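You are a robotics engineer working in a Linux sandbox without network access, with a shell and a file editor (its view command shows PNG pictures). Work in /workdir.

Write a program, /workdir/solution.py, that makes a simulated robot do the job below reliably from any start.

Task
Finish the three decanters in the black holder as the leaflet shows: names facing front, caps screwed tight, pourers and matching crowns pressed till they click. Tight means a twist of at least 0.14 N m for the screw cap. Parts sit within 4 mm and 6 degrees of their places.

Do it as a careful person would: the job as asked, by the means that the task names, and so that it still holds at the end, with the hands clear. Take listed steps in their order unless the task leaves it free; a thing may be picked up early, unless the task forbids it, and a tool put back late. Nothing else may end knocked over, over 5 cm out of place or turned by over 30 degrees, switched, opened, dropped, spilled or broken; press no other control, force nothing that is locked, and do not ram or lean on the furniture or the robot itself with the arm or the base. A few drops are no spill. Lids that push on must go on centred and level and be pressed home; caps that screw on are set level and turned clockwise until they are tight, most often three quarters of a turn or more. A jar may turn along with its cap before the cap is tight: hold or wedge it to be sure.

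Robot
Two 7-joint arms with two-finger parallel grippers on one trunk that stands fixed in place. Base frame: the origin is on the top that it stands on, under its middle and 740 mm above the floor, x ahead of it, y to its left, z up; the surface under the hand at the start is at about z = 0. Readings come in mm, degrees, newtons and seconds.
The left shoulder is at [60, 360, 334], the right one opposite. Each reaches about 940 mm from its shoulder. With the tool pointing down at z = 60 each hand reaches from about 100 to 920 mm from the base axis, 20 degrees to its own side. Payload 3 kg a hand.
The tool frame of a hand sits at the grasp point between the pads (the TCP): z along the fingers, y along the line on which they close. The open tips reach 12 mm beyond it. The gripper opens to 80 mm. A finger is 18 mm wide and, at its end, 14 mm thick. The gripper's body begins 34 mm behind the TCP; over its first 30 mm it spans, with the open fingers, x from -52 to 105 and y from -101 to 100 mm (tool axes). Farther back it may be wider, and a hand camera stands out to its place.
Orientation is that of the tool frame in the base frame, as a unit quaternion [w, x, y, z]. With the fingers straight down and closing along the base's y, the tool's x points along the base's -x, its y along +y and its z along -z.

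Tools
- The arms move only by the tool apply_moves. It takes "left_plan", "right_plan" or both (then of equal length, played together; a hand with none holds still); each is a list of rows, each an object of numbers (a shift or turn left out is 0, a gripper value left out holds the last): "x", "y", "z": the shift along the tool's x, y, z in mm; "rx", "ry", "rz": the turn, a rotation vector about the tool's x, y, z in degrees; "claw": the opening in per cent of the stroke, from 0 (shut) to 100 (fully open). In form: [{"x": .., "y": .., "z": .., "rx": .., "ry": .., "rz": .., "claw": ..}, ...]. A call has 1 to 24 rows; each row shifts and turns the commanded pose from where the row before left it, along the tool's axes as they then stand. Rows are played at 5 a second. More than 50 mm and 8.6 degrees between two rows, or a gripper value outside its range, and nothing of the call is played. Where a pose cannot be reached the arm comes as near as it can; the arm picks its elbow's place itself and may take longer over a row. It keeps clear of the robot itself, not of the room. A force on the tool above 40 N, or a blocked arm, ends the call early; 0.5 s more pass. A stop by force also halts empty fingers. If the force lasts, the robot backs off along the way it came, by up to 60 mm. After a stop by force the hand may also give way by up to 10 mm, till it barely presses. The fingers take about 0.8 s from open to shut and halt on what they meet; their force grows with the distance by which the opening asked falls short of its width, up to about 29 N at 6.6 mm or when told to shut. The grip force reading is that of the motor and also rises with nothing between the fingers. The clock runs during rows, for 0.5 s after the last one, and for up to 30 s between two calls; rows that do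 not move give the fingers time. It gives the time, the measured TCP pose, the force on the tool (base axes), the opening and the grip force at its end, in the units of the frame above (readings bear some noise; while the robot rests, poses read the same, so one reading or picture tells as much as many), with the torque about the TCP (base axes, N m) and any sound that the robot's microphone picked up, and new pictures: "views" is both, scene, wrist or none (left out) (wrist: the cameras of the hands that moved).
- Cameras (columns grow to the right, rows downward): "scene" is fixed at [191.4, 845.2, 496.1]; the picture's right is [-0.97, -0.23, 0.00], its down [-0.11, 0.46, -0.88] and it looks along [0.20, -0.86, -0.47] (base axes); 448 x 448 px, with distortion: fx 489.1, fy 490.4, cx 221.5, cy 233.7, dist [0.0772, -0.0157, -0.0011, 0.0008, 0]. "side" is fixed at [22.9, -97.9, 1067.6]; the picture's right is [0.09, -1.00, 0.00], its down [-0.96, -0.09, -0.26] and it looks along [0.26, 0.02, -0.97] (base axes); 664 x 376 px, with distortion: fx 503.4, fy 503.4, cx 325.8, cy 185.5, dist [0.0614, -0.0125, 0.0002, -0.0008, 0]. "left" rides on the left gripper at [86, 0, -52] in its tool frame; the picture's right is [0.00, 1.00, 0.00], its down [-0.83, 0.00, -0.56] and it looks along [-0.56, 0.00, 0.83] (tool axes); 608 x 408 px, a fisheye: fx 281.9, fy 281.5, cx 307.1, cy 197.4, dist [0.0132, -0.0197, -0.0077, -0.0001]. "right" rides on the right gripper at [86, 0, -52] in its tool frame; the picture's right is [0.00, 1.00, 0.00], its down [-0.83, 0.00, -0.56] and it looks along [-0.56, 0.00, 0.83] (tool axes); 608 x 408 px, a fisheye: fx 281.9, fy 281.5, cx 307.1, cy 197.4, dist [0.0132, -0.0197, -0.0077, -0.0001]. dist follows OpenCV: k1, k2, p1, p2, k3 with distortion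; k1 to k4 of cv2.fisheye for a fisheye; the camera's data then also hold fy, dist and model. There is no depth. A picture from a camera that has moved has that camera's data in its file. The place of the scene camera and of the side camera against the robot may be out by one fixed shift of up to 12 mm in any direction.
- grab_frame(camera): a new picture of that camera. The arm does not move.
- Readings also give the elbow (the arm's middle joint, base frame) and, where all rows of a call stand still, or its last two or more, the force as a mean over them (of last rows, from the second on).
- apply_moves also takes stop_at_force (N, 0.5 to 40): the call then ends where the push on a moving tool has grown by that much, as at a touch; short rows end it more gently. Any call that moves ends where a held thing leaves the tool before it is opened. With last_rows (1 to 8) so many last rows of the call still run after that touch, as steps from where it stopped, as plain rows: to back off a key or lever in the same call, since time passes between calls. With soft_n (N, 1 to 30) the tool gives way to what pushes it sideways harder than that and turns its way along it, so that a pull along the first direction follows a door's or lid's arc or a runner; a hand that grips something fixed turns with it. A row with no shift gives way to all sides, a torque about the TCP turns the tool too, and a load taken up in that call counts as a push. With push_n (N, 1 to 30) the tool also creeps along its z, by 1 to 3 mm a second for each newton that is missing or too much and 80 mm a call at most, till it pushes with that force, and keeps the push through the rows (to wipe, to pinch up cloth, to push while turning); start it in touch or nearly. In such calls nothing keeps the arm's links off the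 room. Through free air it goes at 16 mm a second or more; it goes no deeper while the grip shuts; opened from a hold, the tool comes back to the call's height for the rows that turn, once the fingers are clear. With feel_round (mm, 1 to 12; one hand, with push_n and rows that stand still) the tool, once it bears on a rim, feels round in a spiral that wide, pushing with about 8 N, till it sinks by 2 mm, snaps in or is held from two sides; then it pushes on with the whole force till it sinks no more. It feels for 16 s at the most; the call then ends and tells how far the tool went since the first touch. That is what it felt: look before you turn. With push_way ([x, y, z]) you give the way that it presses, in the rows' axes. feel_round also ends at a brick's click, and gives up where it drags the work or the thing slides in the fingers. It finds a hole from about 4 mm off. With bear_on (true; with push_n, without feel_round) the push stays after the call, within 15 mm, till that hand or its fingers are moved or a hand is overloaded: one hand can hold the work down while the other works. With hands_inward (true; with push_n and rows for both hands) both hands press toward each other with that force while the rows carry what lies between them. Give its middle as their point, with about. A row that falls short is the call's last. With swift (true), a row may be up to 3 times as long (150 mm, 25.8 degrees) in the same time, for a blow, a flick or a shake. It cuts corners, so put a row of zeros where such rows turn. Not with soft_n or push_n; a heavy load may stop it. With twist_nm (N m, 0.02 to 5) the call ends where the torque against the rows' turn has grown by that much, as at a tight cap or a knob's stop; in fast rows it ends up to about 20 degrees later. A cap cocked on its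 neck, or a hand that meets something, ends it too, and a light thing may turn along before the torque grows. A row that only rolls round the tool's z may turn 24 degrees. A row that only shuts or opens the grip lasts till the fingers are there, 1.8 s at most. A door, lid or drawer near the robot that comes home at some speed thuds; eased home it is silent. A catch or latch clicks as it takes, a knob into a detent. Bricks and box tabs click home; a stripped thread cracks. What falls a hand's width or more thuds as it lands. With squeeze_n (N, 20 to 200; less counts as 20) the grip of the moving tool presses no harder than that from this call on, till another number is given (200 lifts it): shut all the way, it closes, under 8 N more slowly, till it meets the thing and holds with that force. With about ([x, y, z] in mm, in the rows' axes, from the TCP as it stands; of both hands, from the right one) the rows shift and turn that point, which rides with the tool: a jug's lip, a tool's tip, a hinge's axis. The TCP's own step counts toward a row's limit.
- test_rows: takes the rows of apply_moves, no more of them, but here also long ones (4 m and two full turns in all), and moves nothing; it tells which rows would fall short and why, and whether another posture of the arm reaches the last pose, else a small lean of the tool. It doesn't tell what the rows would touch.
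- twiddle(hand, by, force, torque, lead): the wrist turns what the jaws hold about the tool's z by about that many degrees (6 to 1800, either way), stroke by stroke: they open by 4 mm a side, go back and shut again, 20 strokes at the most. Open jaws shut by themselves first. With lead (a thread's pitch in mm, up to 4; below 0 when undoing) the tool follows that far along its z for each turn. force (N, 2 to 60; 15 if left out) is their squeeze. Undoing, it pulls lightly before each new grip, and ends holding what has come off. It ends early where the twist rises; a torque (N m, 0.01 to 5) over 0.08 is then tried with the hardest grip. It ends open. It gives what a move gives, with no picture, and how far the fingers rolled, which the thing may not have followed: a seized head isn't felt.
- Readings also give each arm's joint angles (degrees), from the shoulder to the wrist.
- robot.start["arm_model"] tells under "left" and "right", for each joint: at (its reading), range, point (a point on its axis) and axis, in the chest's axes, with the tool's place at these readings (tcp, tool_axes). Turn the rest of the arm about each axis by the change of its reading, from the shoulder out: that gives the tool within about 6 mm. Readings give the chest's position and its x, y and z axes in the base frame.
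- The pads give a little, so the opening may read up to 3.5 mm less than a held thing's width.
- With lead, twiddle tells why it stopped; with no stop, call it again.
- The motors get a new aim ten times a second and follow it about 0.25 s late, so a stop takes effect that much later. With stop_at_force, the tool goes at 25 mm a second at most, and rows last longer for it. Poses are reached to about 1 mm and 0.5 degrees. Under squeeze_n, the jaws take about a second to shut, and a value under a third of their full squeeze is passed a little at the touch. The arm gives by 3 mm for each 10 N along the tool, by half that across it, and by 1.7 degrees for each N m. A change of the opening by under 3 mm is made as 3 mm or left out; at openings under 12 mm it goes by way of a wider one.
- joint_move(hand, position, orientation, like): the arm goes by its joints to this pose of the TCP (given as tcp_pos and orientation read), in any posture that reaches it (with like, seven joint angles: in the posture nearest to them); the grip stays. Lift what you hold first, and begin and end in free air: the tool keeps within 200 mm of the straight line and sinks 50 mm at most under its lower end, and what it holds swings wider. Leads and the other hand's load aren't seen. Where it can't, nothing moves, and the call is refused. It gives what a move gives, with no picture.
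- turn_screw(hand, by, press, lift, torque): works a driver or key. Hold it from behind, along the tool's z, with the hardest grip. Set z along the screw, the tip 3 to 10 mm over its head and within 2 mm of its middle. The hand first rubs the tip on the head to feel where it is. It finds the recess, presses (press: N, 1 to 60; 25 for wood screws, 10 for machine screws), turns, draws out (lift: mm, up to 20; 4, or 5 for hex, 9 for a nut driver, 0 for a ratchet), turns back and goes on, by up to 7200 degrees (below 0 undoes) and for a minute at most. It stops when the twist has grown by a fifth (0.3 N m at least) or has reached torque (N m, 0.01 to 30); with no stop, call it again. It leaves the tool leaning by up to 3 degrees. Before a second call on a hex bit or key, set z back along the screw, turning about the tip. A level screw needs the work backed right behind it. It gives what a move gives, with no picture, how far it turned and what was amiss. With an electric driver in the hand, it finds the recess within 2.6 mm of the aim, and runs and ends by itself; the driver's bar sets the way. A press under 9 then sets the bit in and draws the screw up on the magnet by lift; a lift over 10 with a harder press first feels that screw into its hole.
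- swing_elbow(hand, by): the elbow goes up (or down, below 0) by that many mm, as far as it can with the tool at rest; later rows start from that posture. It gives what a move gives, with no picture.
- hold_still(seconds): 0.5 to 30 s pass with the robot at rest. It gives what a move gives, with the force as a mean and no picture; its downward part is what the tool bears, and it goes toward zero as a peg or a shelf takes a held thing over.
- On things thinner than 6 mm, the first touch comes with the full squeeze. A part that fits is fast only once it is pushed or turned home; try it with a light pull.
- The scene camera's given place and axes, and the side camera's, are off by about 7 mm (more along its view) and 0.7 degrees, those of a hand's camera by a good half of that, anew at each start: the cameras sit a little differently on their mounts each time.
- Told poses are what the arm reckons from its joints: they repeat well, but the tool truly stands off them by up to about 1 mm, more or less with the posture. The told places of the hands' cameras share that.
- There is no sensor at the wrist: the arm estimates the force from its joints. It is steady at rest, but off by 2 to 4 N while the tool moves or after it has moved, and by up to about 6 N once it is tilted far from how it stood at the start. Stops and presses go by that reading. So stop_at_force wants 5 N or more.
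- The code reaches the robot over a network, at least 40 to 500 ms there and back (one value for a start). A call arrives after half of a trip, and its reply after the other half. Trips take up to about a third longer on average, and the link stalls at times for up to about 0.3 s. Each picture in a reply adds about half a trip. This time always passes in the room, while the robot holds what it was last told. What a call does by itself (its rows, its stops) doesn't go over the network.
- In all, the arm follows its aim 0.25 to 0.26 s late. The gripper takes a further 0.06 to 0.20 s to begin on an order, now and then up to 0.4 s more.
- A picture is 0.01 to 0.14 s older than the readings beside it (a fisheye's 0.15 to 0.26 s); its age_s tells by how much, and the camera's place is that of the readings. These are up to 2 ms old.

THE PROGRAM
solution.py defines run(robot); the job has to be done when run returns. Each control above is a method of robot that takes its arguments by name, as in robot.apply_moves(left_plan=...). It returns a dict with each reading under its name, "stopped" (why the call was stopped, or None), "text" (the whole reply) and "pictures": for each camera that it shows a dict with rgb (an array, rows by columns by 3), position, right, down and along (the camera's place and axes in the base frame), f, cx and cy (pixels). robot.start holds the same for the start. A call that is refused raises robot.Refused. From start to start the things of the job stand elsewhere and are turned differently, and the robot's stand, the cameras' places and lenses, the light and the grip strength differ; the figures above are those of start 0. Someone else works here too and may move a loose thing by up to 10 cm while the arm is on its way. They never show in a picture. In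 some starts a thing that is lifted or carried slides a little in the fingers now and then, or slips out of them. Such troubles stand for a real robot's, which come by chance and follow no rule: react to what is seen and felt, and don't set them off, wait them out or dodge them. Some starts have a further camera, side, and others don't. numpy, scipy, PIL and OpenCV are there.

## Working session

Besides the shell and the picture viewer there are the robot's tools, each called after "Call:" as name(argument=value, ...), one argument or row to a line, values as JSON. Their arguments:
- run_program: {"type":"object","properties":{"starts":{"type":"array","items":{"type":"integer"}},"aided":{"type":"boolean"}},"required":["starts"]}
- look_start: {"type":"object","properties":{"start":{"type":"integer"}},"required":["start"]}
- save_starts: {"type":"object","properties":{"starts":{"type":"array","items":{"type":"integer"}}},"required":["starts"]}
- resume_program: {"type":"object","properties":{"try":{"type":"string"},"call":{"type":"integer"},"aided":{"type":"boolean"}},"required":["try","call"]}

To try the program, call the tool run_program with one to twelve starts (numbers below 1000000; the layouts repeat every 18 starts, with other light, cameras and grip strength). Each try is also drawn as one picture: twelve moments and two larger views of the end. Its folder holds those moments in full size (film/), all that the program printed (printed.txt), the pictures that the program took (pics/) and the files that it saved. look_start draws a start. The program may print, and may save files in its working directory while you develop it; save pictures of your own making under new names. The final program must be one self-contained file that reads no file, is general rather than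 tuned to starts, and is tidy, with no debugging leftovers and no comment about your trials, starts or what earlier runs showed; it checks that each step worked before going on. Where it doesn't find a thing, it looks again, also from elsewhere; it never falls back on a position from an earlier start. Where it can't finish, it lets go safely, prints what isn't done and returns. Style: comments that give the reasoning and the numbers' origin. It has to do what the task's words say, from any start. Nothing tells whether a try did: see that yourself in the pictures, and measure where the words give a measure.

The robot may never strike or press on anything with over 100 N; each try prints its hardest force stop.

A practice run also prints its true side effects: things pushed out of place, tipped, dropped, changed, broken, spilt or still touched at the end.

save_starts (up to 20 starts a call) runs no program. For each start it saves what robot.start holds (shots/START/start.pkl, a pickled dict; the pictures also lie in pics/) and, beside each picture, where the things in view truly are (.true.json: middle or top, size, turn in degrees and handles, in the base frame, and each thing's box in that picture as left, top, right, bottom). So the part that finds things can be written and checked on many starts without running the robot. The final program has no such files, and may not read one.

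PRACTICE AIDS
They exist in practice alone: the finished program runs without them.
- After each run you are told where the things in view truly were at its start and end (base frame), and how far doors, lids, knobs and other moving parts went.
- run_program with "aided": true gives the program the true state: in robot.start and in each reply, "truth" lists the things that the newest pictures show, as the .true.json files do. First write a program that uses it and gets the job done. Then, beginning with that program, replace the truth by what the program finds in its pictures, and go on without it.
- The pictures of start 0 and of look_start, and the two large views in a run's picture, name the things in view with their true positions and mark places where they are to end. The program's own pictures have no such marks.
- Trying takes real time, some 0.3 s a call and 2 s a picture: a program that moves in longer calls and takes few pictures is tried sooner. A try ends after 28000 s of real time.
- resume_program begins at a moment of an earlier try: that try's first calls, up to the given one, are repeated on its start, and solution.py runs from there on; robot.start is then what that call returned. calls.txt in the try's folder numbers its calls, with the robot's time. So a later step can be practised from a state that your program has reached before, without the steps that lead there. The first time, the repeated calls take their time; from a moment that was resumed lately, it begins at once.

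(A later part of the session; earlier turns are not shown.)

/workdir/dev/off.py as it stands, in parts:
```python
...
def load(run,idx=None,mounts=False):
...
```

Call:
run_program(
  starts=[100,101,102,103,104,105],
)

```text
start 100: the program ran to its end; ended at 1033 s after 497 calls; force stops 0; side effects: none; picture: runs/036_start100/film.png
truly, at the start (base frame, mm): red decanter middle [530.0, 292.0, 68.0], turned 1.0 degrees; neck collar middle [175.0, -243.0, 6.0], turned 62.0 degrees; blue decanter middle [135.0, 228.0, 68.0], turned -47.0 degrees; neck collar middle [400.0, 124.0, 6.0], turned -89.0 degrees; green decanter middle [342.0, 274.0, 68.0], turned -69.0 degrees; neck collar middle [178.0, -6.0, 6.0], turned -85.0 degrees; pourer middle [245.0, -315.0, 15.0], turned -90.0 degrees; screw cap middle [316.0, -279.0, 18.0], turned -91.0 degrees; red crown middle [499.0, -358.0, 24.0], turned -95.0 degrees; pourer middle [245.0, -370.0, 15.0], turned -90.0 degrees; screw cap middle [338.0, -363.0, 18.0], turned -154.0 degrees; blue crown middle [421.0, -340.0, 24.0], turned -88.0 degrees; pourer middle [245.0, -425.0, 15.0], turned -90.0 degrees; screw cap middle [426.0, -449.0, 18.0], turned -95.0 degrees; green crown middle [429.0, -201.0, 24.0], turned -116.0 degrees; decanter leaflet middle [576.0, -29.0, 133.0], turned -88.0 degrees
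truly, at the end (base frame, mm): red decanter middle [295.0, 70.0, 76.0], turned -91.0 degrees; neck collar middle [295.0, 71.0, 120.0], turned 30.0 degrees; blue decanter middle [295.0, -40.0, 76.0], turned 92.0 degrees; neck collar middle [295.0, -149.0, 120.0], turned -179.0 degrees; green decanter middle [295.0, -149.0, 76.0], turned 90.0 degrees; neck collar middle [295.0, -39.0, 120.0], turned -28.0 degrees; pourer middle [295.0, -149.0, 145.0], turned -31.0 degrees; screw cap middle [295.0, -149.0, 145.0], turned 28.0 degrees; red crown middle [295.0, 70.0, 150.0], turned -5.0 degrees; pourer middle [295.0, -40.0, 145.0], turned 152.0 degrees; screw cap middle [295.0, -40.0, 145.0], turned -63.0 degrees; blue crown middle [295.0, -40.0, 150.0], turned 32.0 degrees; pourer middle [295.0, 70.0, 145.0], turned 123.0 degrees; screw cap middle [295.0, 70.0, 145.0], turned 75.0 degrees; green crown middle [295.0, -149.0, 150.0], turned 124.0 degrees
done

start 101: the program ran to its end; ended at 1040 s after 499 calls; force stops 0; side effects: none; picture: runs/036_start101/film.png
truly, at the start (base frame, mm): red decanter middle [481.0, 305.0, 68.0], turned -57.0 degrees; neck collar middle [424.0, 64.0, 6.0], turned -130.0 degrees; blue decanter middle [195.0, 176.0, 68.0], turned -59.0 degrees; neck collar middle [180.0, 43.0, 6.0], turned 23.0 degrees; green decanter middle [323.0, 204.0, 68.0], turned -105.0 degrees; neck collar middle [446.0, -190.0, 6.0], turned 15.0 degrees; pourer middle [245.0, -315.0, 15.0], turned -90.0 degrees; screw cap middle [334.0, -315.0, 18.0], turned -121.0 degrees; red crown middle [498.0, -343.0, 24.0], turned -89.0 degrees; pourer middle [245.0, -370.0, 15.0], turned -90.0 degrees; screw cap middle [339.0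, -394.0, 18.0], turned -114.0 degrees; blue crown middle [438.0, -381.0, 24.0], turned -97.0 degrees; pourer middle [245.0, -425.0, 15.0], turned -90.0 degrees; screw cap middle [298.0, -509.0, 18.0], turned -171.0 degrees; green crown middle [431.0, -303.0, 24.0], turned -82.0 degrees; decanter leaflet middle [597.0, 41.0, 133.0], turned -90.0 degrees
truly, at the end (base frame, mm): red decanter middle [295.0, 70.0, 76.0], turned -88.0 degrees; neck collar middle [295.0, -149.0, 120.0], turned 80.0 degrees; blue decanter middle [295.0, -40.0, 76.0], turned -91.0 degrees; neck collar middle [294.0, -40.0, 120.0], turned 143.0 degrees; green decanter middle [295.0, -150.0, 76.0], turned -91.0 degrees; neck collar middle [295.0, 70.0, 120.0], turned 108.0 degrees; pourer middle [295.0, -150.0, 145.0], turned -31.0 degrees; screw cap middle [295.0, -150.0, 145.0], turned 148.0 degrees; red crown middle [295.0, 70.0, 150.0], turned -149.0 degrees; pourer middle [295.0, -40.0, 145.0], turned 120.0 degrees; screw cap middle [295.0, -40.0, 145.0], turned 36.0 degrees; blue crown middle [295.0, -40.0, 150.0], turned -7.0 degrees; pourer middle [295.0, 70.0, 145.0], turned 122.0 degrees; screw cap middle [295.0, 70.0, 145.0], turned -49.0 degrees; green crown middle [295.0, -150.0, 150.0], turned -113.0 degrees
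done

start 102: the program ran to its end; ended at 922 s after 494 calls; force stops 0; side effects: none; picture: runs/036_start102/film.png
truly, at the start (base frame, mm): red decanter middle [371.0, 303.0, 68.0], turned 44.0 degrees; neck collar middle [491.0, 4.0, 6.0], turned -167.0 degrees; blue decanter middle [155.0, 180.0, 68.0], turned 174.0 degrees; neck collar middle [180.0, -144.0, 6.0], turned 42.0 degrees; green decanter middle [422.0, 217.0, 68.0], turned -109.0 degrees; neck collar middle [366.0, 22.0, 6.0], turned -5.0 degrees; pourer middle [245.0, -315.0, 15.0], turned -90.0 degrees; screw cap middle [391.0, -329.0, 18.0], turned -81.0 degrees; red crown middle [542.0, -337.0, 24.0], turned -128.0 degrees; pourer middle [245.0, -370.0, 15.0], turned -90.0 degrees; screw cap middle [333.0, -335.0, 18.0], turned -80.0 degrees; blue crown middle [432.0, -428.0, 24.0], turned -104.0 degrees; pourer middle [245.0, -425.0, 15.0], turned -90.0 degrees; screw cap middle [315.0, -451.0, 18.0], turned -126.0 degrees; green crown middle [388.0, -228.0, 24.0], turned -67.0 degrees; decanter leaflet middle [630.0, -20.0, 133.0], turned -90.0 degrees
truly, at the end (base frame, mm): red decanter middle [295.0, 70.0, 76.0], turned 92.0 degrees; neck collar middle [294.0, -40.0, 120.0], turned 103.0 degrees; blue decanter middle [295.0, -40.0, 76.0], turned -90.0 degrees; neck collar middle [295.0, 71.0, 120.0], turned -44.0 degrees; green decanter middle [295.0, -150.0, 76.0], turned 92.0 degrees; neck collar middle [295.0, -150.0, 120.0], turned 27.0 degrees; pourer middle [295.0, -150.0, 145.0], turned -29.0 degrees; screw cap middle [295.0, -150.0, 145.0], turned 41.0 degrees; red crown middle [295.0, 70.0, 150.0], turned 52.0 degrees; pourer middle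 [295.0, -40.0, 145.0], turned 121.0 degrees; screw cap middle [295.0, -40.0, 145.0], turned -20.0 degrees; blue crown middle [295.0, -40.0, 150.0], turned 16.0 degrees; pourer middle [295.0, 70.0, 145.0], turned 123.0 degrees; screw cap middle [295.0, 70.0, 145.0], turned 27.0 degrees; green crown middle [295.0, -150.0, 150.0], turned 173.0 degrees
done

start 103: the program ran to its end; ended at 1115 s after 545 calls; force stops 0; side effects: none; picture: runs/036_start103/film.png
truly, at the start (base frame, mm): red decanter middle [323.0, 309.0, 68.0], turned -41.0 degrees; neck collar middle [504.0, 259.0, 6.0], turned 17.0 degrees; blue decanter middle [288.0, 210.0, 68.0], turned -39.0 degrees; neck collar middle [409.0, 99.0, 6.0], turned 89.0 degrees; green decanter middle [380.0, 198.0, 68.0], turned -102.0 degrees; neck collar middle [424.0, -2.0, 6.0], turned -169.0 degrees; pourer middle [245.0, -315.0, 15.0], turned -90.0 degrees; screw cap middle [426.0, -274.0, 18.0], turned -91.0 degrees; red crown middle [463.0, -348.0, 24.0], turned -107.0 degrees; pourer middle [245.0, -370.0, 15.0], turned -90.0 degrees; screw cap middle [356.0, -382.0, 18.0], turned -116.0 degrees; blue crown middle [437.0, -433.0, 24.0], turned 30.0 degrees; pourer middle [245.0, -425.0, 15.0], turned -90.0 degrees; screw cap middle [277.0, -494.0, 18.0], turned -97.0 degrees; green crown middle [425.0, -138.0, 24.0], turned -99.0 degrees; decanter leaflet middle [606.0, -51.0, 133.0], turned -96.0 degrees
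truly, at the end (base frame, mm): red decanter middle [295.0, 70.0, 76.0], turned 91.0 degrees; neck collar middle [295.0, -151.0, 120.0], turned -101.0 degrees; blue decanter middle [295.0, -40.0, 76.0], turned -88.0 degrees; neck collar middle [294.0, -40.0, 120.0], turned -179.0 degrees; green decanter middle [295.0, -150.0, 76.0], turned -89.0 degrees; neck collar middle [295.0, 70.0, 120.0], turned 105.0 degrees; pourer middle [295.0, -40.0, 145.0], turned -62.0 degrees; screw cap middle [295.0, -150.0, 145.0], turned -180.0 degrees; red crown middle [295.0, 70.0, 150.0], turned 13.0 degrees; pourer middle [295.0, 70.0, 145.0], turned 152.0 degrees; screw cap middle [295.0, -40.0, 145.0], turned 6.0 degrees; blue crown middle [295.0, -40.0, 150.0], turned -180.0 degrees; pourer middle [295.0, -150.0, 145.0], turned -48.0 degrees; screw cap middle [295.0, 70.0, 145.0], turned 24.0 degrees; green crown middle [295.0, -150.0, 150.0], turned -9.0 degrees
the pourer has slipped out of the fingers
done

start 104: the program ran to its end; ended at 991 s after 493 calls; force stops 0; side effects: none; picture: runs/036_start104/film.png
truly, at the start (base frame, mm): red decanter middle [363.0, 442.0, 68.0], turned 168.0 degrees; neck collar middle [342.0, 339.0, 6.0], turned -47.0 degrees; blue decanter middle [138.0, 196.0, 68.0], turned 1.0 degrees; neck collar middle [533.0, -187.0, 6.0], turned 109.0 degrees; green decanter middle [412.0, 251.0, 68.0], turned -96.0 degrees; neck collar middle [403.0, 147.0, 6.0], turned 59.0 degrees; pourer middle [245.0, -215.0, 15.0], turned -90.0 degrees; screw cap middle [325.0, -199.0, 18.0], turned -95.0 degrees; red crown middle [420.0, -255.0, 24.0], turned -90.0 degrees; pourer middle [245.0, -270.0, 15.0], turned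 -90.0 degrees; screw cap middle [334.0, -259.0, 18.0], turned 144.0 degrees; blue crown middle [448.0, -371.0, 24.0], turned -76.0 degrees; pourer middle [245.0, -325.0, 15.0], turned -90.0 degrees; screw cap middle [342.0, -346.0, 18.0], turned -35.0 degrees; green crown middle [410.0, -186.0, 24.0], turned -108.0 degrees; decanter leaflet middle [598.0, 120.0, 133.0], turned -97.0 degrees
truly, at the end (base frame, mm): red decanter middle [295.0, 170.0, 76.0], turned -88.0 degrees; neck collar middle [295.0, -49.0, 120.0], turned -168.0 degrees; blue decanter middle [295.0, 60.0, 76.0], turned -88.0 degrees; neck collar middle [295.0, 169.0, 120.0], turned 172.0 degrees; green decanter middle [295.0, -50.0, 76.0], turned -91.0 degrees; neck collar middle [295.0, 60.0, 120.0], turned 2.0 degrees; pourer middle [295.0, -50.0, 145.0], turned -113.0 degrees; screw cap middle [295.0, -50.0, 145.0], turned 174.0 degrees; red crown middle [295.0, 170.0, 150.0], turned 0.0 degrees; pourer middle [295.0, 60.0, 145.0], turned 152.0 degrees; screw cap middle [295.0, 60.0, 145.0], turned 176.0 degrees; blue crown middle [295.0, 60.0, 150.0], turned 44.0 degrees; pourer middle [295.0, 170.0, 145.0], turned 151.0 degrees; screw cap middle [295.0, 170.0, 145.0], turned -153.0 degrees; green crown middle [295.0, -50.0, 150.0], turned 12.0 degrees
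done

start 105: the program ran to its end; ended at 1059 s after 516 calls; force stops 0; side effects: none; picture: runs/036_start105/film.png
truly, at the start (base frame, mm): red decanter middle [437.0, 379.0, 68.0], turned -60.0 degrees; neck collar middle [430.0, 117.0, 6.0], turned -57.0 degrees; blue decanter middle [214.0, 361.0, 68.0], turned 16.0 degrees; neck collar middle [167.0, -99.0, 6.0], turned 66.0 degrees; green decanter middle [306.0, 358.0, 68.0], turned -14.0 degrees; neck collar middle [455.0, -1.0, 6.0], turned 40.0 degrees; pourer middle [245.0, -215.0, 15.0], turned -90.0 degrees; screw cap middle [373.0, -173.0, 18.0], turned 104.0 degrees; red crown middle [498.0, -270.0, 24.0], turned -54.0 degrees; pourer middle [245.0, -270.0, 15.0], turned -90.0 degrees; screw cap middle [340.0, -261.0, 18.0], turned -83.0 degrees; blue crown middle [398.0, -319.0, 24.0], turned 76.0 degrees; pourer middle [245.0, -325.0, 15.0], turned -90.0 degrees; screw cap middle [318.0, -350.0, 18.0], turned -106.0 degrees; green crown middle [472.0, -104.0, 24.0], turned -156.0 degrees; decanter leaflet middle [623.0, 51.0, 133.0], turned -89.0 degrees
truly, at the end (base frame, mm): red decanter middle [295.0, 170.0, 76.0], turned 91.0 degrees; neck collar middle [294.0, -50.0, 120.0], turned 1.0 degrees; blue decanter middle [295.0, 60.0, 76.0], turned 92.0 degrees; neck collar middle [295.0, 171.0, 120.0], turned 67.0 degrees; green decanter middle [295.0, -50.0, 76.0], turned 91.0 degrees; neck collar middle [294.0, 60.0, 120.0], turned -167.0 degrees; pourer middle [295.0, -50.0, 145.0], turned -89.0 degrees; screw cap middle [295.0, -50.0, 145.0], turned 104.0 degrees; red crown middle [295.0, 170.0, 150.0], turned 6.0 degrees; pourer middle [295.0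, 60.0, 145.0], turned -147.0 degrees; screw cap middle [295.0, 60.0, 145.0], turned 69.0 degrees; blue crown middle [295.0, 60.0, 150.0], turned -164.0 degrees; pourer middle [295.0, 170.0, 145.0], turned 152.0 degrees; screw cap middle [295.0, 170.0, 145.0], turned 44.0 degrees; green crown middle [295.0, -50.0, 150.0], turned 54.0 degrees
done
```

View /workdir/runs/036_start103/film.png

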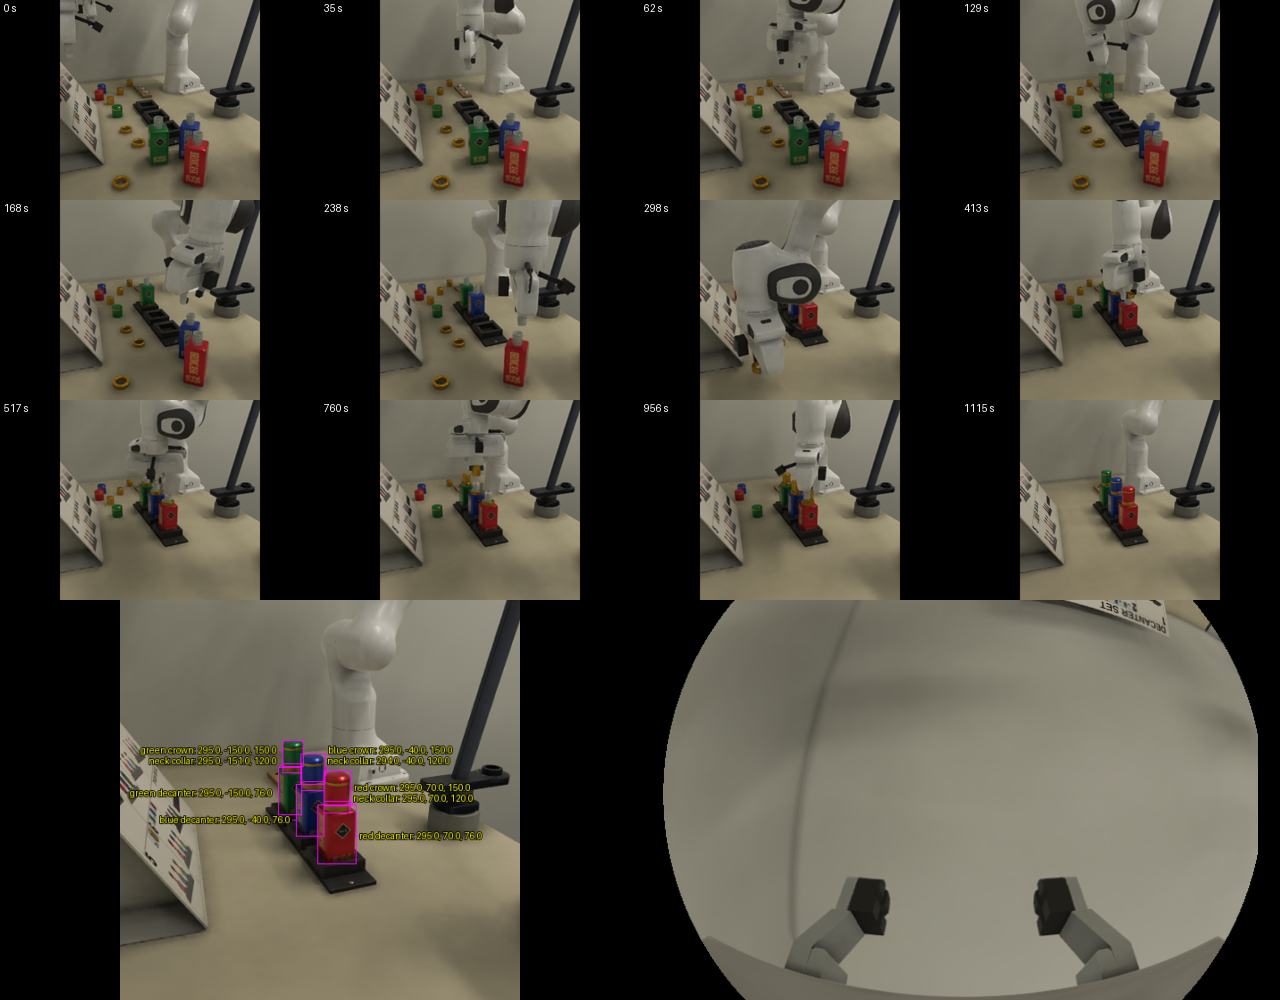

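```bash
cd /workdir; ls runs/036_start103 runs/036_start103/film; grep -n -i "twiddle" runs/036_start103/calls.txt | cut -c1-400 | head; grep -c . runs/036_start103/calls.txt
```

```text
runs/036_start103:
calls.txt
film
film.png
pics
printed.txt
solution.py

runs/036_start103/film:
00_0s.png
01_35s.png
02_62s.png
03_129s.png
04_168s.png
05_238s.png
06_298s.png
07_413s.png
08_517s.png
09_760s.png
10_956s.png
11_1115s.png
388:388 722.2 s twiddle
419:419 833.1 s twiddle
450:450 955.8 s twiddle
545
```

```bash
cd /workdir; python3 - <<'EOF'
import json,glob,numpy as np
from PIL import Image
fs=sorted(glob.glob('runs/036_start103/pics/*.json'))
print(len(fs), open(fs[5]).read()[:400])
out=[]
for f in fs:
    d=json.load(open(f))
    if 'position' not in d: continue
    p=np.array(d['position']);a=np.array(d['along'])
    # cameras looking at the holder from front or back
    if abs(a[0])>0.4 and abs(a[1])<0.3 and p[2]<360 and -200<p[1]<120:
        out.append((f,np.round(p),np.round(a,2)))
for o in out: print(o)
EOF
```

```text
88 {"position": [281.1, 170.3, 498.6], "right": [-0.0041, 1.0, -0.001], "down": [0.9973, 0.0042, 0.0735], "along": [0.0735, -0.0007, -0.9973], "f": 281.9, "cx": 307.1, "cy": 197.4, "fy": 281.5, "dist": [0.0132, -0.0197, -0.0077, -0.0001], "model": "fisheye", "age_s": 0.204}
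('runs/036_start103/pics/000_left.json', array([490., -49., 337.]), array([ 0.56,  0.  , -0.83]))
('runs/036_start103/pics/033_right.json', array([241.,   4., 282.]), array([ 0.49, -0.28, -0.83]))
('runs/036_start103/pics/040_right.json', array([391., -83., 282.]), array([-0.49,  0.28, -0.83]))
('runs/036_start103/pics/052_left.json', array([240., -83., 282.]), array([ 0.49,  0.28, -0.82]))
('runs/036_start103/pics/059_left.json', array([390.,   3., 282.]), array([-0.49, -0.28, -0.83]))
('runs/036_start103/pics/096_left.json', array([ 507., -147.,  322.]), array([-0.56, -0.  , -0.83]))
('runs/036_start103/pics/130_right.json', array([507., -36., 322.]), array([-0.56, -0.  , -0.83]))
('runs/036_start103/pics/178_right.json', array([507.,  74., 322.]), array([-0.56, -0.  , -0.83]))
('runs/036_start103/pics/198_left.json', array([ 373., -186.,  235.]), array([-0.51,  0.23, -0.83]))
('runs/036_start103/pics/218_left.json', array([493.,  68., 124.]), array([-0.59,  0.22, -0.77]))
('runs/036_start103/pics/228_left.json', array([380., -70., 227.]), array([-0.59,  0.22, -0.77]))
('runs/036_start103/pics/389_left.json', array([ 388., -117.,  217.]), array([-0.76, -0.27, -0.58]))
('runs/036_start103/pics/421_left.json', array([ 220., -107.,  264.]), array([ 0.49, -0.28, -0.83]))
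('runs/036_start103/pics/508_left.json', array([ 499., -181.,  151.]), array([-0.48,  0.28, -0.83]))
('runs/036_start103/pics/519_left.json', array([ 221., -107.,  273.]), array([ 0.49, -0.28, -0.83]))
('runs/036_start103/pics/581_right.json', array([224.,  30., 280.]), array([ 0.42,  0.25, -0.87]))
```

Call:
run_program(
  starts=[106,107,108,109,110,111],
)

```text
start 106: the program ran to its end; ended at 963 s after 536 calls; force stops 0; side effects: none; picture: runs/037_start106/film.png
truly, at the start (base frame, mm): red decanter middle [371.0, 308.0, 68.0], turned -60.0 degrees; neck collar middle [525.0, 312.0, 6.0], turned 90.0 degrees; blue decanter middle [140.0, 209.0, 68.0], turned -12.0 degrees; neck collar middle [172.0, 116.0, 6.0], turned 147.0 degrees; green decanter middle [431.0, 145.0, 68.0], turned -92.0 degrees; neck collar middle [402.0, -69.0, 6.0], turned 44.0 degrees; pourer middle [245.0, -315.0, 15.0], turned -90.0 degrees; screw cap middle [375.0, -211.0, 18.0], turned -95.0 degrees; red crown middle [505.0, -292.0, 24.0], turned 151.0 degrees; pourer middle [245.0, -370.0, 15.0], turned -90.0 degrees; screw cap middle [333.0, -381.0, 18.0], turned -96.0 degrees; blue crown middle [486.0, -401.0, 24.0], turned -103.0 degrees; pourer middle [245.0, -425.0, 15.0], turned -90.0 degrees; screw cap middle [400.0, -450.0, 18.0], turned -83.0 degrees; green crown middle [395.0, -328.0, 24.0], turned -74.0 degrees; decanter leaflet middle [600.0, 10.0, 133.0], turned -86.0 degrees
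truly, at the end (base frame, mm): red decanter middle [295.0, 70.0, 76.0], turned -89.0 degrees; neck collar middle [296.0, -151.0, 120.0], turned 31.0 degrees; blue decanter middle [295.0, -40.0, 76.0], turned 92.0 degrees; neck collar middle [295.0, -39.0, 120.0], turned -119.0 degrees; green decanter middle [295.0, -150.0, 76.0], turned -89.0 degrees; neck collar middle [294.0, 70.0, 120.0], turned -16.0 degrees; pourer middle [295.0, -150.0, 145.0], turned -29.0 degrees; screw cap middle [295.0, -150.0, 145.0], turned 26.0 degrees; red crown middle [295.0, 70.0, 150.0], turned 62.0 degrees; pourer middle [295.0, -40.0, 145.0], turned 152.0 degrees; screw cap middle [295.0, -40.0, 145.0], turned -93.0 degrees; blue crown middle [295.0, -40.0, 150.0], turned -13.0 degrees; pourer middle [295.0, 70.0, 145.0], turned 122.0 degrees; screw cap middle [295.0, 70.0, 145.0], turned 38.0 degrees; green crown middle [295.0, -150.0, 150.0], turned 46.0 degrees
done

start 107: the program ran to its end; ended at 1209 s after 544 calls; force stops 0; side effects: none; picture: runs/037_start107/film.png
truly, at the start (base frame, mm): red decanter middle [488.0, 428.0, 68.0], turned -104.0 degrees; neck collar middle [191.0, 220.0, 6.0], turned 150.0 degrees; blue decanter middle [284.0, 341.0, 68.0], turned 139.0 degrees; neck collar middle [201.0, 138.0, 6.0], turned -37.0 degrees; green decanter middle [401.0, 314.0, 68.0], turned 93.0 degrees; neck collar middle [404.0, 174.0, 6.0], turned -58.0 degrees; pourer middle [245.0, -215.0, 15.0], turned -90.0 degrees; screw cap middle [318.0, -168.0, 18.0], turned -94.0 degrees; red crown middle [488.0, -230.0, 24.0], turned 175.0 degrees; pourer middle [245.0, -270.0, 15.0], turned -90.0 degrees; screw cap middle [400.0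, -316.0, 18.0], turned 119.0 degrees; blue crown middle [538.0, -322.0, 24.0], turned -85.0 degrees; pourer middle [245.0, -325.0, 15.0], turned -90.0 degrees; screw cap middle [315.0, -366.0, 18.0], turned -57.0 degrees; green crown middle [411.0, -213.0, 24.0], turned -85.0 degrees; decanter leaflet middle [610.0, 91.0, 133.0], turned -86.0 degrees
truly, at the end (base frame, mm): red decanter middle [295.0, 170.0, 76.0], turned -89.0 degrees; neck collar middle [294.0, -50.0, 120.0], turned -89.0 degrees; blue decanter middle [295.0, 60.0, 76.0], turned -88.0 degrees; neck collar middle [295.0, 170.0, 120.0], turned 85.0 degrees; green decanter middle [295.0, -50.0, 76.0], turned -89.0 degrees; neck collar middle [295.0, 59.0, 120.0], turned -161.0 degrees; pourer middle [295.0, -50.0, 145.0], turned -29.0 degrees; screw cap middle [295.0, -50.0, 145.0], turned 57.0 degrees; red crown middle [295.0, 170.0, 150.0], turned -65.0 degrees; pourer middle [295.0, 60.0, 145.0], turned -148.0 degrees; screw cap middle [295.0, 60.0, 145.0], turned -30.0 degrees; blue crown middle [295.0, 60.0, 150.0], turned -145.0 degrees; pourer middle [295.0, 170.0, 145.0], turned -179.0 degrees; screw cap middle [295.0, 170.0, 145.0], turned 125.0 degrees; green crown middle [295.0, -50.0, 150.0], turned 154.0 degrees
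the fingers closed on 0.0 mm, which is not the collar
done

start 108: the program ran to its end; ended at 1042 s after 533 calls; force stops 0; side effects: none; picture: runs/037_start108/film.png
truly, at the start (base frame, mm): red decanter middle [372.0, 328.0, 68.0], turned -131.0 degrees; neck collar middle [374.0, 415.0, 6.0], turned 127.0 degrees; blue decanter middle [176.0, 243.0, 68.0], turned -12.0 degrees; neck collar middle [391.0, 21.0, 6.0], turned 74.0 degrees; green decanter middle [405.0, 116.0, 68.0], turned -102.0 degrees; neck collar middle [360.0, -102.0, 6.0], turned -38.0 degrees; pourer middle [245.0, -315.0, 15.0], turned -90.0 degrees; screw cap middle [369.0, -262.0, 18.0], turned -91.0 degrees; red crown middle [522.0, -319.0, 24.0], turned 18.0 degrees; pourer middle [245.0, -370.0, 15.0], turned -90.0 degrees; screw cap middle [353.0, -362.0, 18.0], turned -117.0 degrees; blue crown middle [430.0, -475.0, 24.0], turned -102.0 degrees; pourer middle [245.0, -425.0, 15.0], turned -90.0 degrees; screw cap middle [364.0, -455.0, 18.0], turned 25.0 degrees; green crown middle [470.0, -256.0, 24.0], turned -91.0 degrees; decanter leaflet middle [550.0, 49.0, 133.0], turned -89.0 degrees
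truly, at the end (base frame, mm): red decanter middle [295.0, 70.0, 76.0], turned -89.0 degrees; neck collar middle [296.0, -149.0, 120.0], turned 7.0 degrees; blue decanter middle [295.0, -40.0, 76.0], turned 92.0 degrees; neck collar middle [296.0, -40.0, 120.0], turned -44.0 degrees; green decanter middle [295.0, -150.0, 76.0], turned -90.0 degrees; neck collar middle [295.0, 71.0, 120.0], turned -126.0 degrees; pourer middle [295.0, -150.0, 145.0], turned -179.0 degrees; screw cap middle [295.0, -150.0, 145.0], turned 29.0 degrees; red crown middle [295.0, 70.0, 150.0], turned -162.0 degrees; pourer middle [295.0, -40.0, 145.0], turned 121.0 degrees; screw cap middle [295.0, -40.0, 145.0], turned 36.0 degrees; blue crown middle [295.0, -40.0, 150.0], turned -1.0 degrees; pourer middle [295.0, 70.0, 145.0], turned 123.0 degrees; screw cap middle [295.0, 70.0, 145.0], turned 147.0 degrees; green crown middle [295.0, -150.0, 150.0], turned -121.0 degrees
something has been moved near the blue crown
done

start 109: the program ran to its end; ended at 1190 s after 539 calls; force stops 0; side effects: none; picture: runs/037_start109/film.png
truly, at the start (base frame, mm): red decanter middle [314.0, 480.0, 68.0], turned -46.0 degrees; neck collar middle [368.0, 153.0, 6.0], turned -86.0 degrees; blue decanter middle [215.0, 341.0, 68.0], turned -175.0 degrees; neck collar middle [429.0, 35.0, 6.0], turned -141.0 degrees; green decanter middle [378.0, 324.0, 68.0], turned -103.0 degrees; neck collar middle [444.0, -46.0, 6.0], turned 48.0 degrees; pourer middle [245.0, -215.0, 15.0], turned -90.0 degrees; screw cap middle [321.0, -206.0, 18.0], turned 23.0 degrees; red crown middle [415.0, -243.0, 24.0], turned -78.0 degrees; pourer middle [245.0, -270.0, 15.0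], turned -90.0 degrees; screw cap middle [321.0, -280.0, 18.0], turned -68.0 degrees; blue crown middle [451.0, -349.0, 24.0], turned -93.0 degrees; pourer middle [245.0, -325.0, 15.0], turned -90.0 degrees; screw cap middle [332.0, -407.0, 18.0], turned -116.0 degrees; green crown middle [410.0, -156.0, 24.0], turned -105.0 degrees; decanter leaflet middle [610.0, 46.0, 133.0], turned -88.0 degrees
truly, at the end (base frame, mm): red decanter middle [295.0, 170.0, 76.0], turned 91.0 degrees; neck collar middle [295.0, -50.0, 120.0], turned -118.0 degrees; blue decanter middle [295.0, 60.0, 76.0], turned -90.0 degrees; neck collar middle [296.0, 60.0, 120.0], turned -170.0 degrees; green decanter middle [295.0, -50.0, 76.0], turned 89.0 degrees; neck collar middle [295.0, 170.0, 120.0], turned 141.0 degrees; pourer middle [295.0, -50.0, 145.0], turned 29.0 degrees; screw cap middle [295.0, -50.0, 145.0], turned -129.0 degrees; red crown middle [295.0, 170.0, 150.0], turned 11.0 degrees; pourer middle [295.0, 60.0, 145.0], turned 150.0 degrees; screw cap middle [295.0, 170.0, 145.0], turned -52.0 degrees; blue crown middle [295.0, 60.0, 150.0], turned 26.0 degrees; pourer middle [295.0, 170.0, 145.0], turned -149.0 degrees; screw cap middle [295.0, 60.0, 145.0], turned 35.0 degrees; green crown middle [295.0, -50.0, 150.0], turned 16.0 degrees
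something has been moved near the cap
done

start 110: the program ran to its end; ended at 927 s after 497 calls; force stops 0; side effects: none; picture: runs/037_start110/film.png
truly, at the start (base frame, mm): red decanter middle [308.0, 299.0, 68.0], turned -79.0 degrees; neck collar middle [468.0, 2.0, 6.0], turned -93.0 degrees; blue decanter middle [226.0, 191.0, 68.0], turned -46.0 degrees; neck collar middle [388.0, -38.0, 6.0], turned 61.0 degrees; green decanter middle [451.0, 232.0, 68.0], turned -112.0 degrees; neck collar middle [394.0, 135.0, 6.0], turned 27.0 degrees; pourer middle [245.0, -315.0, 15.0], turned -90.0 degrees; screw cap middle [344.0, -297.0, 18.0], turned -75.0 degrees; red crown middle [403.0, -344.0, 24.0], turned -96.0 degrees; pourer middle [245.0, -370.0, 15.0], turned -90.0 degrees; screw cap middle [408.0, -241.0, 18.0], turned -90.0 degrees; blue crown middle [486.0, -385.0, 24.0], turned -132.0 degrees; pourer middle [245.0, -425.0, 15.0], turned -90.0 degrees; screw cap middle [383.0, -425.0, 18.0], turned -130.0 degrees; green crown middle [474.0, -195.0, 24.0], turned -68.0 degrees; decanter leaflet middle [617.0, -75.0, 133.0], turned -90.0 degrees
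truly, at the end (base frame, mm): red decanter middle [295.0, 70.0, 76.0], turned -90.0 degrees; neck collar middle [295.0, -41.0, 120.0], turned 177.0 degrees; blue decanter middle [295.0, -40.0, 76.0], turned -89.0 degrees; neck collar middle [296.0, 71.0, 120.0], turned 1.0 degrees; green decanter middle [295.0, -150.0, 76.0], turned 91.0 degrees; neck collar middle [296.0, -149.0, 120.0], turned 119.0 degrees; pourer middle [295.0, -150.0, 145.0], turned -58.0 degrees; screw cap middle [295.0, -40.0, 145.0], turned -134.0 degrees; red crown middle [295.0, 70.0, 150.0], turned 53.0 degrees; pourer middle [295.0, -40.0, 145.0], turned 120.0 degrees; screw cap middle [295.0, -150.0, 145.0], turned -88.0 degrees; blue crown middle [295.0, -40.0, 150.0], turned -43.0 degrees; pourer middle [295.0, 70.0, 145.0], turned 121.0 degrees; screw cap middle [295.0, 70.0, 145.0], turned 21.0 degrees; green crown middle [295.0, -150.0, 150.0], turned 171.0 degrees
done

start 111: the program ran to its end; ended at 1059 s after 496 calls; force stops 0; side effects: none; picture: runs/037_start111/film.png
truly, at the start (base frame, mm): red decanter middle [275.0, 476.0, 68.0], turned 93.0 degrees; neck collar middle [403.0, 340.0, 6.0], turned -177.0 degrees; blue decanter middle [175.0, 235.0, 68.0], turned -15.0 degrees; neck collar middle [437.0, 51.0, 6.0], turned -180.0 degrees; green decanter middle [483.0, 259.0, 68.0], turned -116.0 degrees; neck collar middle [448.0, -38.0, 6.0], turned 169.0 degrees; pourer middle [245.0, -215.0, 15.0], turned -90.0 degrees; screw cap middle [320.0, -215.0, 18.0], turned 71.0 degrees; red crown middle [398.0, -266.0, 24.0], turned -93.0 degrees; pourer middle [245.0, -270.0, 15.0], turned -90.0 degrees; screw cap middle [341.0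, -279.0, 18.0], turned -84.0 degrees; blue crown middle [498.0, -328.0, 24.0], turned 115.0 degrees; pourer middle [245.0, -325.0, 15.0], turned -90.0 degrees; screw cap middle [418.0, -333.0, 18.0], turned -127.0 degrees; green crown middle [430.0, -132.0, 24.0], turned -92.0 degrees; decanter leaflet middle [608.0, -14.0, 133.0], turned -89.0 degrees
truly, at the end (base frame, mm): red decanter middle [295.0, 170.0, 76.0], turned -90.0 degrees; neck collar middle [295.0, -50.0, 120.0], turned 33.0 degrees; blue decanter middle [295.0, 60.0, 76.0], turned -89.0 degrees; neck collar middle [294.0, 60.0, 120.0], turned -120.0 degrees; green decanter middle [295.0, -50.0, 76.0], turned -88.0 degrees; neck collar middle [294.0, 171.0, 120.0], turned -102.0 degrees; pourer middle [295.0, -50.0, 145.0], turned 30.0 degrees; screw cap middle [295.0, -50.0, 145.0], turned -18.0 degrees; red crown middle [295.0, 170.0, 150.0], turned -3.0 degrees; pourer middle [295.0, 60.0, 145.0], turned 151.0 degrees; screw cap middle [295.0, 60.0, 145.0], turned 6.0 degrees; blue crown middle [295.0, 60.0, 150.0], turned -65.0 degrees; pourer middle [295.0, 170.0, 145.0], turned 150.0 degrees; screw cap middle [295.0, 170.0, 145.0], turned 22.0 degrees; green crown middle [295.0, -50.0, 150.0], turned -32.0 degrees
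done
```

```bash
cd /workdir; python3 - <<'EOF'
import json,glob,numpy as np
from PIL import Image
ims=[]
for run in ['036_start103','037_start106','037_start110','036_start105']:
    fs=sorted(glob.glob(f'runs/{run}/pics/*.json'))
    best=None
    for f in fs:
        d=json.load(open(f))
        n=int(f.split('/')[-1].split('_')[0])
        if 'position' not in d or n<200: continue
        p=np.array(d['position']);a=np.array(d['along'])
        s=(295-p[0])/max(p[2]-60,40)
        if a[0]>0.2 and -220<p[1]<220 and (best is None or s>best[0]): best=(s,f,p,a)
    print(run,best)
    ims.append(Image.open(best[1].replace('.json','.png')).convert('RGB'))
W,H=ims[0].size
o=Image.new('RGB',(2*W,2*H))
for i,m in enumerate(ims): o.paste(m,((i%2)*W,(i//2)*H))
o.save('tmp/front_check.png')
EOF
```

```text
036_start103 (np.float64(0.367076167076167), 'runs/036_start103/pics/421_left.json', array([ 220.3, -107.3,  263.5]), array([ 0.4873, -0.2816, -0.8267]))
037_start106 (np.float64(2.296892980437284), 'runs/037_start106/pics/234_right.json', array([ 95.4, 117.4, 146.9]), array([ 4.094e-01, -9.000e-04, -9.124e-01]))
037_start110 (np.float64(0.49971280873061463), 'runs/037_start110/pics/209_left.json', array([208. , -47. , 234.1]), array([ 0.5609,  0.0465, -0.8265]))
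036_start105 (np.float64(0.41802067946824223), 'runs/036_start105/pics/383_left.json', array([210.1, -42.4, 263.1]), array([ 0.5612, -0.0541, -0.8259]))
```

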